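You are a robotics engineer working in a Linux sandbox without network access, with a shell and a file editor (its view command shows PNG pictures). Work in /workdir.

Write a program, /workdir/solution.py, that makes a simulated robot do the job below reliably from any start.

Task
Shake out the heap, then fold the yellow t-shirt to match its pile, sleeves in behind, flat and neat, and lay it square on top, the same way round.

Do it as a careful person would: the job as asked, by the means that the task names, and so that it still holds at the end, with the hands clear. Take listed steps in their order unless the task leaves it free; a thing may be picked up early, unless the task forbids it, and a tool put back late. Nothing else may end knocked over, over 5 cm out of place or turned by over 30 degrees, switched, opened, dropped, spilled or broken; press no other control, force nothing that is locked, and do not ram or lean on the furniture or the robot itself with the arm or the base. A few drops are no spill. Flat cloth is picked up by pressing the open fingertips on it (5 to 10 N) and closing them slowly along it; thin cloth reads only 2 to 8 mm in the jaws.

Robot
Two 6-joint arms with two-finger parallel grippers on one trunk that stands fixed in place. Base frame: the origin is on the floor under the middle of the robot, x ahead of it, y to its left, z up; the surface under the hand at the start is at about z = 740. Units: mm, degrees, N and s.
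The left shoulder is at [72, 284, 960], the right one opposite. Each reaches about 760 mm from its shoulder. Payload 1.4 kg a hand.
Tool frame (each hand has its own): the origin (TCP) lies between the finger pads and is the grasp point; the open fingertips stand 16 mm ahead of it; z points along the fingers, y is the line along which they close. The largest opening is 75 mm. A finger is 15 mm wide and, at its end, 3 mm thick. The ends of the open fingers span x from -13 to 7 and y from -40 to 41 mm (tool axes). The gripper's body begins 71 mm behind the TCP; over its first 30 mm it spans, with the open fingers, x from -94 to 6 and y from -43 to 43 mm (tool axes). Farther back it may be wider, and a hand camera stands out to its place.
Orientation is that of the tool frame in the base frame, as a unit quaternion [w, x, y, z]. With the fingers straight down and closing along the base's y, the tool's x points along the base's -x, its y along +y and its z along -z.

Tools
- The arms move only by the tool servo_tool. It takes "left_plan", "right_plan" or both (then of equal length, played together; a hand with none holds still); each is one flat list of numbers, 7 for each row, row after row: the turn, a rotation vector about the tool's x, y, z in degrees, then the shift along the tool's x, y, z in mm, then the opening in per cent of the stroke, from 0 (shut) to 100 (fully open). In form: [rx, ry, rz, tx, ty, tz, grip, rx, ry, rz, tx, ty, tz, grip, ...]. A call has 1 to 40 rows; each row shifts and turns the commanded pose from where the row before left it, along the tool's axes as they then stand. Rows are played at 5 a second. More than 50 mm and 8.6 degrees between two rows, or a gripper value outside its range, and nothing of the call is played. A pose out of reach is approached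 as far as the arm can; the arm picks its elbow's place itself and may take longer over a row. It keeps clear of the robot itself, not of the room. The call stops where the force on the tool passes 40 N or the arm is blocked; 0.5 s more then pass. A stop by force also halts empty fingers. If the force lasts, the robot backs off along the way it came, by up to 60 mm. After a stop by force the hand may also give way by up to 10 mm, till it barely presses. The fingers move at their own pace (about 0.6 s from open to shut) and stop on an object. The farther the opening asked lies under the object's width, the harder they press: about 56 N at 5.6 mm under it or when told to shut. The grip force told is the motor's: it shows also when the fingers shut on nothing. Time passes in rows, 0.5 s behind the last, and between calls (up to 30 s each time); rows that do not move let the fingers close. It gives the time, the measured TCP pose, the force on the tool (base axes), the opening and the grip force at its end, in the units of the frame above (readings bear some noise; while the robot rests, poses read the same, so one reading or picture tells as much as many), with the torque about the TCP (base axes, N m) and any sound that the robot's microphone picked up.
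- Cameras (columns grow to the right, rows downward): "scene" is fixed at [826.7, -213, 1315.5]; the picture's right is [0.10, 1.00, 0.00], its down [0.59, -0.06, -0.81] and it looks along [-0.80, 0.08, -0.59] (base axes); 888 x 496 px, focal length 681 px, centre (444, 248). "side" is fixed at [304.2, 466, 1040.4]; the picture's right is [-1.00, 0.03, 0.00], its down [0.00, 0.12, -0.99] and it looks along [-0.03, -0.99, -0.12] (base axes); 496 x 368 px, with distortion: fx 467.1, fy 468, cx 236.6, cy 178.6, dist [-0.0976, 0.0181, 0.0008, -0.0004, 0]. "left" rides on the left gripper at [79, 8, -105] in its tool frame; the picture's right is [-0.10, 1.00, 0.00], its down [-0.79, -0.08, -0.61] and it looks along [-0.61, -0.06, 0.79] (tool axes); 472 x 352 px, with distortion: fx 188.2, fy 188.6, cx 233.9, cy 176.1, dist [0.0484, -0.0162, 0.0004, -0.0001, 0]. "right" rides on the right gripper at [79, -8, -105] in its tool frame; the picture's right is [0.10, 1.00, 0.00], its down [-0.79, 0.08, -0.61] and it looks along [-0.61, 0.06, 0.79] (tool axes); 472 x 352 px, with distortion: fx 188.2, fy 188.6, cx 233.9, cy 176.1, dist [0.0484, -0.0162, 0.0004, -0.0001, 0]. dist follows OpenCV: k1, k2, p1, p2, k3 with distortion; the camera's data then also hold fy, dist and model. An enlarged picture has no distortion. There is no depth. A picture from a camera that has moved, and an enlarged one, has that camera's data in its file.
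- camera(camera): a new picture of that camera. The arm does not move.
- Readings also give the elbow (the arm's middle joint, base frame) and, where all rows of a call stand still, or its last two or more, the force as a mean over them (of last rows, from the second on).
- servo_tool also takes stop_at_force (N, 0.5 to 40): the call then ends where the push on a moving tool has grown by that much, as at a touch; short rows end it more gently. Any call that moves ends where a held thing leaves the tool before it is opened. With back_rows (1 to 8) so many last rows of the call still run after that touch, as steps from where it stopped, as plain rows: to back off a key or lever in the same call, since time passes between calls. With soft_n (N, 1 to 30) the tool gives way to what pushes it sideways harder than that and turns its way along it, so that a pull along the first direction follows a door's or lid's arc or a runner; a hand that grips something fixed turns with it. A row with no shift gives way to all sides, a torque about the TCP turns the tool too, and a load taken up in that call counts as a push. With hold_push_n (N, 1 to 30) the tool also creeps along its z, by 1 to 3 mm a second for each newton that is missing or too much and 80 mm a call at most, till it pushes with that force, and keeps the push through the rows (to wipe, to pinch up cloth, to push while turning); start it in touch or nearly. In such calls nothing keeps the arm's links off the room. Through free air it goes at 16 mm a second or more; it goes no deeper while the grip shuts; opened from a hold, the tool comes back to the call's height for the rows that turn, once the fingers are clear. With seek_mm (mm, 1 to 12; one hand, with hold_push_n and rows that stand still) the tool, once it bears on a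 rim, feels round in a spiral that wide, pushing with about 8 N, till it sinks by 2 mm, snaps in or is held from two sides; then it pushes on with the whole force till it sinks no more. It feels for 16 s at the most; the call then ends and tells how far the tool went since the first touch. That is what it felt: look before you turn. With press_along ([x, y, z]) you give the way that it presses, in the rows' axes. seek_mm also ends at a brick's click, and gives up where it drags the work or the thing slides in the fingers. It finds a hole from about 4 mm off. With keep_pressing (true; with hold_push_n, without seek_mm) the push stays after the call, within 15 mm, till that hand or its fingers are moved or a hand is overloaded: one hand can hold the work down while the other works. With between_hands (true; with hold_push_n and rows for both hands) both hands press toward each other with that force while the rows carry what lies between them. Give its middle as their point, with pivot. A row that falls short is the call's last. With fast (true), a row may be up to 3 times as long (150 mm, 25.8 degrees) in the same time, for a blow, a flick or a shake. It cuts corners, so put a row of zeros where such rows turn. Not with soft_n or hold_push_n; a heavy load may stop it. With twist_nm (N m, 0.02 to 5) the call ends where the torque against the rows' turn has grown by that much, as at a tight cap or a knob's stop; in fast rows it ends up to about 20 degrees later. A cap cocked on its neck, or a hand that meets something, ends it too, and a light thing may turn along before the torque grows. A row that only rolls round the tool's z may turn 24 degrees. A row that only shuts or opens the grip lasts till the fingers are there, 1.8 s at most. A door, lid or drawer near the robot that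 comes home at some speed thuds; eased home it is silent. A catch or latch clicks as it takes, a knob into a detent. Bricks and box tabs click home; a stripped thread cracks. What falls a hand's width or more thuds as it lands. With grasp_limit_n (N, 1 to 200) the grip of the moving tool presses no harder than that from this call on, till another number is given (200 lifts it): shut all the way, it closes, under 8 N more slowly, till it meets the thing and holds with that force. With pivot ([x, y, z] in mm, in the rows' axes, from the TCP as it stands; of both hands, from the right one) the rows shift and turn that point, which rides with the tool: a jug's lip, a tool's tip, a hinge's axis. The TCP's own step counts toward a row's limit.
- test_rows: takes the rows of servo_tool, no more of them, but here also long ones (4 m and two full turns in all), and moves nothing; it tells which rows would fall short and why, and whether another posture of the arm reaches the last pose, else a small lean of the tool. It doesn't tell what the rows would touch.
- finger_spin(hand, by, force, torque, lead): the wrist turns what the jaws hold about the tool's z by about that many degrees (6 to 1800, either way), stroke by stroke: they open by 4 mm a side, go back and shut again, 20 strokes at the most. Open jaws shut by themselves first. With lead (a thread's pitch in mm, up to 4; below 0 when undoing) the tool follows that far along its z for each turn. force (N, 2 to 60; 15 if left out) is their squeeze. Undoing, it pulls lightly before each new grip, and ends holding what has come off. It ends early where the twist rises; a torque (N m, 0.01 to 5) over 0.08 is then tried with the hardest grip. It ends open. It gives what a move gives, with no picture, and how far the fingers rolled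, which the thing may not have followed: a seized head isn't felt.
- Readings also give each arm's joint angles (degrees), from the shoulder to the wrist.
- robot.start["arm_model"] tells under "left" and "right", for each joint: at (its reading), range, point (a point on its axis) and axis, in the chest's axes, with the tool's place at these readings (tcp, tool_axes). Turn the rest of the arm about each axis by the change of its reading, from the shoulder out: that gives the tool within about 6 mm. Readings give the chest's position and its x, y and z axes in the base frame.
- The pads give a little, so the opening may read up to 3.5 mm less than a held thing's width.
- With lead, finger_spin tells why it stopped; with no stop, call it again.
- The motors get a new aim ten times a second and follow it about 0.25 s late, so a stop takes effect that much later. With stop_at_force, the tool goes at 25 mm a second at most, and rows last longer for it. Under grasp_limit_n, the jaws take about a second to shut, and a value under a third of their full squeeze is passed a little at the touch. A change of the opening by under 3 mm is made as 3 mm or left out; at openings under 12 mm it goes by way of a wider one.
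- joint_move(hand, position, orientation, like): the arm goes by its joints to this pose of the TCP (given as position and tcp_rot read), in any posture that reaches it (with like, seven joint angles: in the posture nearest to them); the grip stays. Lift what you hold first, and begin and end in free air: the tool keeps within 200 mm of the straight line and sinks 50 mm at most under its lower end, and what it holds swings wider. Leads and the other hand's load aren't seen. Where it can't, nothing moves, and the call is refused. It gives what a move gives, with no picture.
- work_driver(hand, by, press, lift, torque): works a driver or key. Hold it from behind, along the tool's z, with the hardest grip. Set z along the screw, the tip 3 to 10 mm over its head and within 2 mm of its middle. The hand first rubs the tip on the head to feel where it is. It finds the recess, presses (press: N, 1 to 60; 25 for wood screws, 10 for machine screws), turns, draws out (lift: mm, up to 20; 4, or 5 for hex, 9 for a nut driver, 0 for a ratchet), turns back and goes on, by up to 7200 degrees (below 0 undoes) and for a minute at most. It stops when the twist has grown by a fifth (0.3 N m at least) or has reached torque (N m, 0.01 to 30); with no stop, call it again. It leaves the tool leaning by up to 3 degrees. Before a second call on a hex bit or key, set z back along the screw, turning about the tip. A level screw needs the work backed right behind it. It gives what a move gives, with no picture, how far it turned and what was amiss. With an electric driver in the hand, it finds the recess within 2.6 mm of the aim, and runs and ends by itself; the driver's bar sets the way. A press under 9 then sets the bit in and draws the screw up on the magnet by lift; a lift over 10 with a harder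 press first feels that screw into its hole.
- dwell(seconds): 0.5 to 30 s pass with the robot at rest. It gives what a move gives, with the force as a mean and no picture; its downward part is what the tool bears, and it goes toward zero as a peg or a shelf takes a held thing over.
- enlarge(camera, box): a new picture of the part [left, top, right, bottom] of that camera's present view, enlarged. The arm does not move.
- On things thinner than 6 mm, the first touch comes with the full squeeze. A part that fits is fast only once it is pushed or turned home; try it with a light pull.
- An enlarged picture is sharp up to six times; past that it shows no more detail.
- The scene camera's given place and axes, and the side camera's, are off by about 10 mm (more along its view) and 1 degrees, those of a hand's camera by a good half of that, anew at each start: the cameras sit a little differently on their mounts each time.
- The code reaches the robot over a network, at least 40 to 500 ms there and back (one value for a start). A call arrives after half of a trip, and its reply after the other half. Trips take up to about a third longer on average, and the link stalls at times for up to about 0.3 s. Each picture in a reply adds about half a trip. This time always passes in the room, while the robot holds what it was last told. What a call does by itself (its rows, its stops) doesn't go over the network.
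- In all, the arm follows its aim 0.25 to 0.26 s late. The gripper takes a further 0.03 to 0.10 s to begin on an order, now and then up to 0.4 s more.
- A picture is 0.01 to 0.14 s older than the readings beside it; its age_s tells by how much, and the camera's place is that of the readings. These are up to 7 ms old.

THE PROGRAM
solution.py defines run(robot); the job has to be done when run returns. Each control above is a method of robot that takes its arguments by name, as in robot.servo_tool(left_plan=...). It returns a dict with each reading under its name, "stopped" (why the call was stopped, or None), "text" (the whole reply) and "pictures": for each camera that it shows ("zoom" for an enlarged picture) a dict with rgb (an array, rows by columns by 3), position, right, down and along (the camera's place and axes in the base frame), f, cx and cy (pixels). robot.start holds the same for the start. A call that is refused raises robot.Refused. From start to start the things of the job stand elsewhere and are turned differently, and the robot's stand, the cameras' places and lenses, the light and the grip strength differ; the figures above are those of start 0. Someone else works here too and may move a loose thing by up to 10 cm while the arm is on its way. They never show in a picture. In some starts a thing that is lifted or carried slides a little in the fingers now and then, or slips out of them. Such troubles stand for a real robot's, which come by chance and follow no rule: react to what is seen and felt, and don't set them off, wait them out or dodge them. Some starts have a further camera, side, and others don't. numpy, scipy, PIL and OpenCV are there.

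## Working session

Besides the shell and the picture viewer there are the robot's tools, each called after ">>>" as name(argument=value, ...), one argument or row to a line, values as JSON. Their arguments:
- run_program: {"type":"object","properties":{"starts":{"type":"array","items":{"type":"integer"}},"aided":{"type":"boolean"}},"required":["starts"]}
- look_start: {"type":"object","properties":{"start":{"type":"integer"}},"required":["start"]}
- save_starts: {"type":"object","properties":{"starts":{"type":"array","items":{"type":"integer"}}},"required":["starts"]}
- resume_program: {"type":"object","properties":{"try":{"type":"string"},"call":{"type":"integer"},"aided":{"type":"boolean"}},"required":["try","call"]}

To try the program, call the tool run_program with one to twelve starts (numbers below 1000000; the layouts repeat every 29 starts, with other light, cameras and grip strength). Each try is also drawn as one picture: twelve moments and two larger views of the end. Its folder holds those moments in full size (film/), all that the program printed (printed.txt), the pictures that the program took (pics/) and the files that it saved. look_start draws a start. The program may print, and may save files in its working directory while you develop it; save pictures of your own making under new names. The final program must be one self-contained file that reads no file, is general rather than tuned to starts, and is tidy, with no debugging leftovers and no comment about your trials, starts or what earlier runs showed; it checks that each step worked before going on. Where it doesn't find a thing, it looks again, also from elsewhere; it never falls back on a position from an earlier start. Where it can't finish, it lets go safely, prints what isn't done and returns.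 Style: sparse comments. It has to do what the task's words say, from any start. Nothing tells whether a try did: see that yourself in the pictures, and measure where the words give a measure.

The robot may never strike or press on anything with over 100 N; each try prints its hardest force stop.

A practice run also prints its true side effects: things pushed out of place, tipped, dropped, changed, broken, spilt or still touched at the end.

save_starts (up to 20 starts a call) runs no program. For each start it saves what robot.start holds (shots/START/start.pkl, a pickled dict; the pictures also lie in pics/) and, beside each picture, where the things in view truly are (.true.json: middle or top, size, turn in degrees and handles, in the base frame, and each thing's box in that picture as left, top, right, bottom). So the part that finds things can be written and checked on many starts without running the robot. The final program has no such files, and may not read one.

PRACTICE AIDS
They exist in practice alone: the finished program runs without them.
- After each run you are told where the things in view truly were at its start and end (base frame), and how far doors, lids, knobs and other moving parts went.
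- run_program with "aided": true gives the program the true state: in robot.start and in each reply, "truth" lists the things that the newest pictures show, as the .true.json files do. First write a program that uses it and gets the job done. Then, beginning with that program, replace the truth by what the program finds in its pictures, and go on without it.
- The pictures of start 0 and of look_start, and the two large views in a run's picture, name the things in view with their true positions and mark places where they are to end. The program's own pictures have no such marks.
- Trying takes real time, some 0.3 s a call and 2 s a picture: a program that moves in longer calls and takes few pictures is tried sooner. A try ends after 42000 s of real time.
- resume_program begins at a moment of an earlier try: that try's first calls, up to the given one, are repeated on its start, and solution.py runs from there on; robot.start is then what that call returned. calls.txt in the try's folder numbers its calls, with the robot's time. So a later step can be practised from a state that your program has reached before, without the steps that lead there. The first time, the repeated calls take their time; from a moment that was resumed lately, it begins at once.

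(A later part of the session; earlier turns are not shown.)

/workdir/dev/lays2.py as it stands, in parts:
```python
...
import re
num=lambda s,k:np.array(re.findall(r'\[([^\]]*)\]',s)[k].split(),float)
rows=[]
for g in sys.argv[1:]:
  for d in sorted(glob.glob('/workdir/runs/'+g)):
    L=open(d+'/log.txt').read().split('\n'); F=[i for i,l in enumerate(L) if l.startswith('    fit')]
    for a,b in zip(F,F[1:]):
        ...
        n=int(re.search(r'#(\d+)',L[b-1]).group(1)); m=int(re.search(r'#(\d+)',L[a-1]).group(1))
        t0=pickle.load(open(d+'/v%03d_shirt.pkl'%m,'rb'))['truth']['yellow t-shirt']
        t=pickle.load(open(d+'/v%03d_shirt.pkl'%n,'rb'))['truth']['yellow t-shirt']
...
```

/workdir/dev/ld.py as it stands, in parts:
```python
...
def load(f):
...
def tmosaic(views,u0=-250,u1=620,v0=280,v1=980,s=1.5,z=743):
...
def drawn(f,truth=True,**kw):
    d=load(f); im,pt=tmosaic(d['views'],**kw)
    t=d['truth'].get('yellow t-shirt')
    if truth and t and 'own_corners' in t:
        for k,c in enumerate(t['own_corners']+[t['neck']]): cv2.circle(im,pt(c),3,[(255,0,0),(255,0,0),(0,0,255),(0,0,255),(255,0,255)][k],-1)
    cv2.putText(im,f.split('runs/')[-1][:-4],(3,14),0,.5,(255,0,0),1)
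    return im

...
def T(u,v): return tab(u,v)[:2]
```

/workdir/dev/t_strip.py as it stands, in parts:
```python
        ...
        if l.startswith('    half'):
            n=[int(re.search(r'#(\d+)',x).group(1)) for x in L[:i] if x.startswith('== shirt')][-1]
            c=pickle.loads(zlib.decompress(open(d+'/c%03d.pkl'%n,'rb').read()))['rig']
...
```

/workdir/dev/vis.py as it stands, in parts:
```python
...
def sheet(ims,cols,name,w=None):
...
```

View /workdir/v/a.jpg

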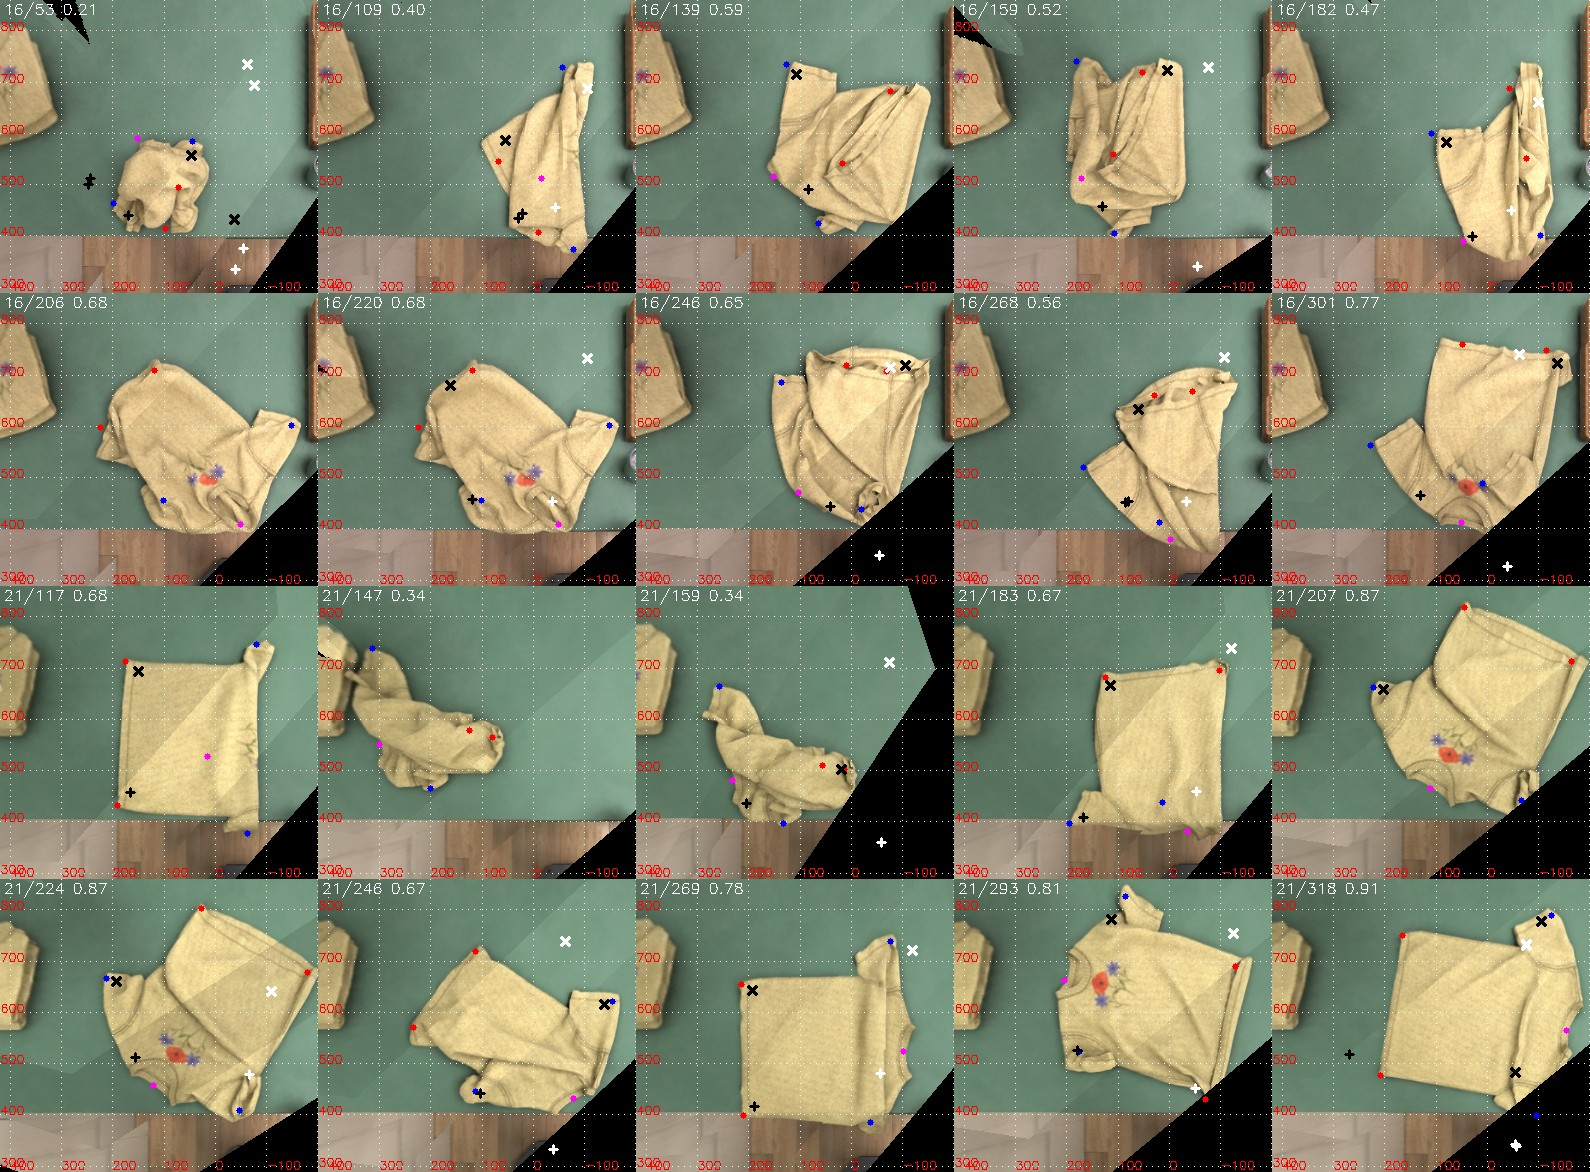

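```bash
cd /workdir/dev; cat > chg.py <<'E'
from ld import *
import re
ims=[]
for g in sys.argv[1:]:
  for d in sorted(glob.glob('/workdir/runs/'+g)):
    L=open(d+'/log.txt').read().split('\n')
    F=[i for i,l in enumerate(L) if l.startswith('    fit')]
    if len(F)<2: continue
    S=[i for i in range(F[0],F[1]-1) if L[i].startswith('== shirt')]
    if not S: continue
    i=S[0]; n=int(re.search(r'#(\d+)',L[i]).group(1)); D=load(d+'/v%03d_shirt.pkl'%n); t=D['truth']['yellow t-shirt']
    im,pt=tmosaic(D['views'],-120,400,330,780,1.3,744)
    for k,c in enumerate(t['own_corners']+[t['neck']]): cv2.circle(im,pt(c),3,[(255,0,0),(255,0,0),(0,0,255),(0,0,255),(255,0,255)][k],-1)
    for l in L[i:F[1]]:
        if l.startswith('pinched'):
            q=np.array(re.search(r'\[([^\]]*)\]',l).group(1).split(),float)
            cv2.drawMarker(im,pt(T(*q[:2])),(0,0,0),cv2.MARKER_CROSS if l.split()[3]=='l' else cv2.MARKER_TILTED_CROSS,9,2)
    sp=[l.split()[-1] for l in L[i:F[1]] if 'stretch' in l][-1:]
    cv2.putText(im,'%s/%d span %s -> %s'%(d[14:].replace('start',''),n,sp,' '.join(L[F[1]].split()[3:5])),(3,14),0,.5,(255,255,255),1)
    ims.append(im)
sheet(ims,4,'a')
E
python3 chg.py '058_*' '064_*' '066_*'
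```

```text
(no output)
```

View /workdir/v/a.jpg

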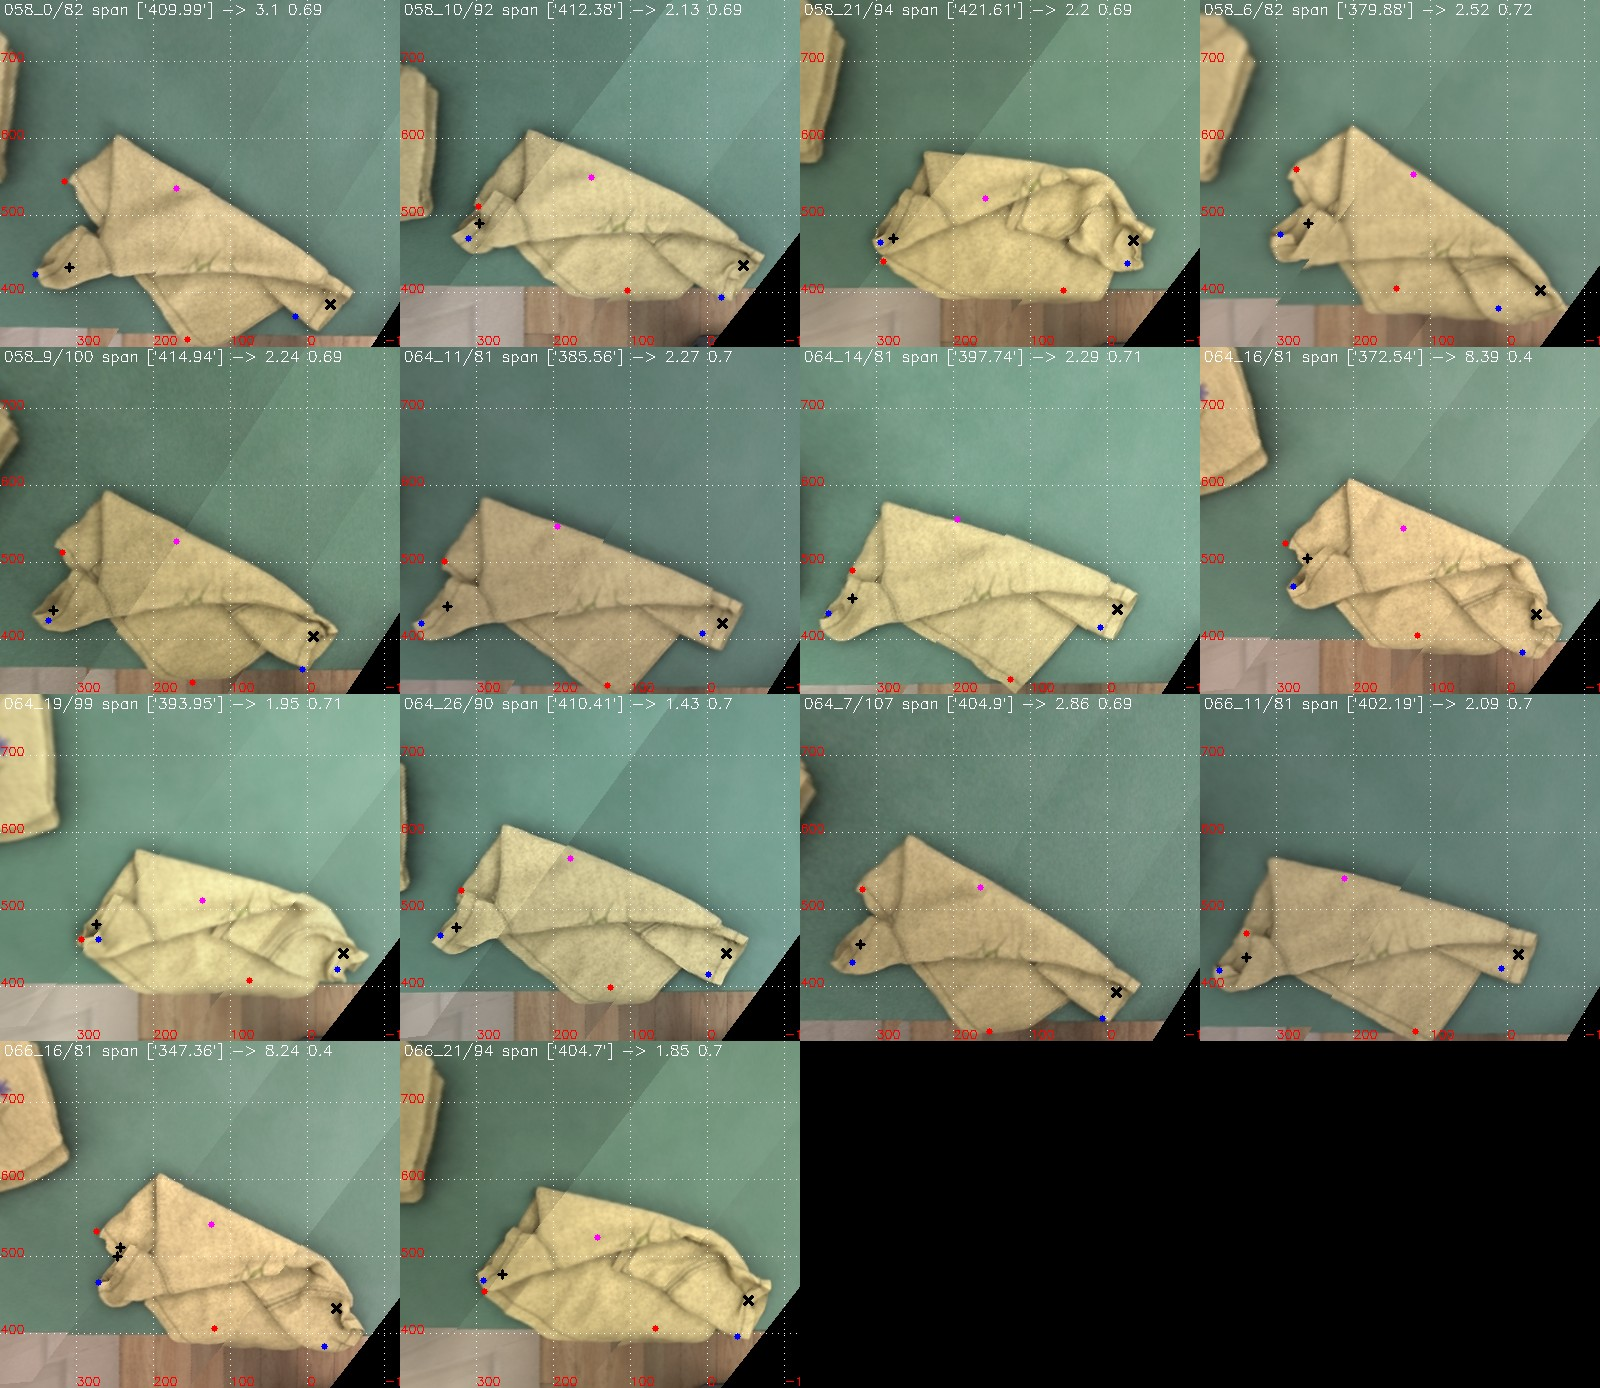

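```bash
cd /workdir/runs; grep -B14 -A3 "held thing left" 066_start21/log.txt | grep -v "^--" | cut -c1-125 | head -22; echo; grep -B12 "!!.*held thing left" 066_start2/log.txt | cut -c1-125 | head -14; echo;  grep -B9 -A1 "FAILED" 066_start5/log.txt | cut -c1-125; grep -h "!!" 066_start*/log.txt | grep -v "as much as was asked" | cut -c1-150
```

```text
    aim right [ 2. -2.] 0.96 [5. 0. 8.]
pressed  #121 t=178.2 l uv [172. 466. 750.] err [-4. 22. 30.] F [-0.  0.  5.] open 25.8 st [36.  2. -3.]
pressed  #121 t=178.2 r uv [163. 707. 746.] err [ 5. 12. 21.] F [ 2. -0.  5.] open 32.6 st [  11.  -21. -108.]
closed   #122 t=179.6 l uv [167. 468. 750.] err [ 2. 25. 33.] F [0. 1. 5.] open 2.7 st [36.  2. -3.]
closed   #122 t=179.6 r uv [157. 704. 744.] err [11. 17. 22.] F [3. 0. 6.] open 2.0 st [  11.  -21. -108.]
pinched  #123 t=180.4 l uv [166. 458. 761.] err [2. 1. 5.] F [-0. -2.  1.] open 2.7 st [36.  2. -3.]
pinched  #123 t=180.4 r uv [150. 694. 754.] err [-3. -1. -4.] F [-1. -2.  1.] open 2.0 st [  11.  -21. -108.]
    stretch 256.93 253.2
    stretch 276.93 267.89
    stretch 296.93 281.84
    stretch 316.93 292.07
hung     #128 t=186.3 l uv [ 263.  455. 1161.] err [ -6.   9. -10.] F [-1.  2. -3.] open 2.7 st [67.  0. 16.]
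hung     #128 t=186.3 r uv [ 205.  741. 1162.] err [ 12. -12.  -9.] F [ 0. -2.  0.] open 1.7 st [ 58.  -0. -96.]
    lane [-94. 596.] 449.4 294.07
   !! call 132 servo_tool stopped: stopped in row 6 (right hand): the held thing left the tool; the commanded pose is now the
    FAILED stopped in row 6 (right hand): the held thing left the tool; the commanded pose is now the measured one
== shirt #147 t=210 real 1821 top 806.0 open 0.34
    fit 14.26 134.44 19.93 0.35 False [322. 555.] [-91.  41.]
pressed  #149 t=213.9 r uv [219. 577. 747.] err [ 7.  6. 21.] F [2. 1. 9.] open 74.5 st [ 8. -1.  5.]

closed   #214 t=331.2 r uv [152. 672. 741.] err [ 3. 15. 22.] F [0. 1. 8.] open 0.0 st [  3.  -1. -98.]
pinched  #215 t=332.1 r uv [153. 666. 762.] err [-2.  2.  7.] F [-1. -0. -0.] open 0.0 st [  3.  -1. -98.]
    aim right [22. 14.] 0.96 [ 1. -4.  6.]
pressed  #218 t=335.9 r uv [168. 667. 744.] err [ 2.  8. 24.] F [-1.  0.  7.] open 26.0 st [  1.  -0. -98.]
closed   #219 t=337.4 r uv [162. 665. 741.] err [ 4. 14. 25.] F [0. 0. 8.] open 1.6 st [  1.  -0. -98.]
pinched  #220 t=338.4 r uv [164. 660. 761.] err [-0.  2.  9.] F [-3. -3.  0.] open 1.6 st [  1.  -0. -98.]
    stretch 243.26 239.86
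    stretch 263.26 249.16
    stretch 283.26 260.83
hung     #224 t=343.8 l uv [ 257.  470. 1161.] err [-6.  7. -9.] F [-1.  6.  1.] open 3.2 st [70. -0. 19.]
hung     #224 t=343.8 r uv [ 201.  725. 1173.] err [  8. -13.   3.] F [-2. -5. -1.] open 1.6 st [ 57.  -0. -91.]
    lane [-96. 586.] 415.0 262.83
   !! call 228 servo_tool stopped: stopped in row 11 (right hand): the held thing left the tool; the commanded pose is now th

pinched  #110 t=172.7 r uv [138. 777. 763.] err [1. 1. 4.] F [-1. -1. -1.] open 1.9 st [ 30. -25.  31.]
    aim left [-12.  10.] 0.93 [-1. -3. 13.]
pressed  #116 t=179.7 l uv [183. 426. 695.] err [-3. -1.  6.] F [ 0. -2.  0.] open 26.0 st [36.  4. -6.]
closed   #117 t=181.2 l uv [176. 424. 675.] err [ 1. -2.  4.] F [ 0. -1.  1.] open 0.0 st [36.  4. -6.]
pinched  #118 t=182.3 l uv [174. 439. 747.] err [  1.  -6. -10.] F [-0.  0. -1.] open 0.0 st [36.  4. -6.]
    aim left [-10.  10.] 0.92 [-1. -3. 10.]
pressed  #124 t=189.3 l uv [180. 430. 698.] err [-3.  1.  9.] F [ 0. -1. -0.] open 26.0 st [36.  4. -6.]
closed   #125 t=190.8 l uv [174. 427. 677.] err [ 1. -2.  6.] F [ 0. -4.  1.] open 0.0 st [36.  4. -6.]
pinched  #126 t=192.0 l uv [172. 443. 744.] err [  3.  -4. -13.] F [ 0.  0. -2.] open 0.0 st [36.  4. -6.]
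    FAILED the fingers did not catch the cloth
== shirt #137 t=205 real 1548 top 757.0 open 0.98
--
    aim right [ 2. -4.] 0.96 [ 3.  3. 10.]
pressed  #234 t=335.7 l uv [290. 475. 747.] err [ 3. 11. 25.] F [ 2. -2.  7.] open 35.9 st [ 39. -11.   0.]
pressed  #234 t=335.7 r uv [297. 603. 750.] err [17. 11. 25.] F [-2.  1.  6.] open 47.3 st [ 26. -13.   8.]
closed   #235 t=337.3 l uv [290. 476. 745.] err [24. 15. 26.] F [ 2. -2.  6.] open 0.0 st [ 39. -11.   0.]
closed   #235 t=337.3 r uv [278. 626. 749.] err [18. 17. 27.] F [-1. -1.  5.] open 2.7 st [ 26. -13.   8.]
pinched  #236 t=338.3 l uv [276. 478. 761.] err [4. 0. 2.] F [-0. -3.  0.] open 0.0 st [ 39. -11.   0.]
pinched  #236 t=338.3 r uv [272. 619. 763.] err [-2.  6.  5.] F [-2. -1.  0.] open 2.7 st [ 26. -13.   8.]
    aim left [ 12. -10.] 0.93 [-1.  1. -5.]
   !! call 239 servo_tool stopped: stopped in row 6 (left hand): the force on the tool passed its limit at 40 N (the readings
    FAILED stopped in row 6 (left hand): the force on the tool passed its limit at 40 N (the readings are from after the stop
== shirt #251 t=356 real 2191 top 780.0 open 0.5
--
pinched  #257 t=365.4 r uv [289. 637. 765.] err [-0.  6.  7.] F [-3. -2.  0.] open 2.0 st [ 26. -14.   9.]
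    aim left [ 6. -0.] 0.96 [ 7. -3. 20.]
pressed  #260 t=369.2 l uv [290. 499. 747.] err [ 0. 13. 25.] F [-0. -0.  6.] open 34.9 st [ 45. -10.   4.]
closed   #261 t=370.8 l uv [292. 500. 745.] err [23. 19. 26.] F [ 2. -2.  7.] open 0.0 st [ 45. -10.   4.]
pinched  #262 t=371.7 l uv [278. 499. 764.] err [3. 1. 4.] F [-1. -3.  0.] open 0.0 st [ 45. -10.   4.]
    aim left [ 8. -8.] 0.97 [ 4. -4. 15.]
pressed  #265 t=375.6 l uv [276. 513. 748.] err [ 0. 19. 30.] F [1. 1. 4.] open 26.0 st [45. -7.  7.]
closed   #266 t=377.1 l uv [271. 513. 747.] err [ 5. 23. 32.] F [1. 1. 4.] open 0.0 st [45. -7.  7.]
pinched  #267 t=378.0 l uv [267. 507. 759.] err [ 2. -0.  2.] F [-1. -4.  1.] open 0.0 st [45. -7.  7.]
    FAILED the fingers did not catch the cloth
== shirt #278 t=391 real 2353 top 780.0 open 0.49
   !! call 261 left hand out of reach, approached as far as the arm can: row 3 (row 3: the arm would meet the other arm; short by 38.0 mm and 1.0 degr
   !! call 261 right hand out of reach, approached as far as the arm can: row 3 (row 3: the arm would meet the other arm; short by 13.0 mm and 0.0 deg
   !! call 399 left hand out of reach, approached as far as the arm can: row 3 (row 3: the arm would meet the other arm; short by 12.0 mm and 1.0 degr
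   !! call 140 the right forearm leant on something, up to 9 N
   !! call 146 left hand out of reach, approached as far as the arm can: row 3 (row 3: the arm would meet the other arm; short by 42.0 mm and 1.0 degr
   !! call 149 left hand out of reach, approached as far as the arm can: row 1 (row 1: the arm would meet the other arm; short by 38.0 mm and 1.0 degr
   !! call 207 the right forearm leant on something, up to 13 N
   !! call 207 servo_tool stopped: stopped in row 17 (right hand): the arm was blocked; the commanded pose is now the measured one
   !! call 211 the left forearm leant on something, up to 5 N
   !! call 228 servo_tool stopped: stopped in row 11 (right hand): the held thing left the tool; the commanded pose is now the measured one
   !! call 132 servo_tool stopped: stopped in row 6 (right hand): the held thing left the tool; the commanded pose is now the measured one
   !! call 208 right hand out of reach, approached as far as the arm can: row 15 (row 15: the arm would meet the other arm; short by 13.0 mm and 0.0 d
   !! call 239 servo_tool stopped: stopped in row 6 (left hand): the force on the tool passed its limit at 40 N (the readings are from after the stop)
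```

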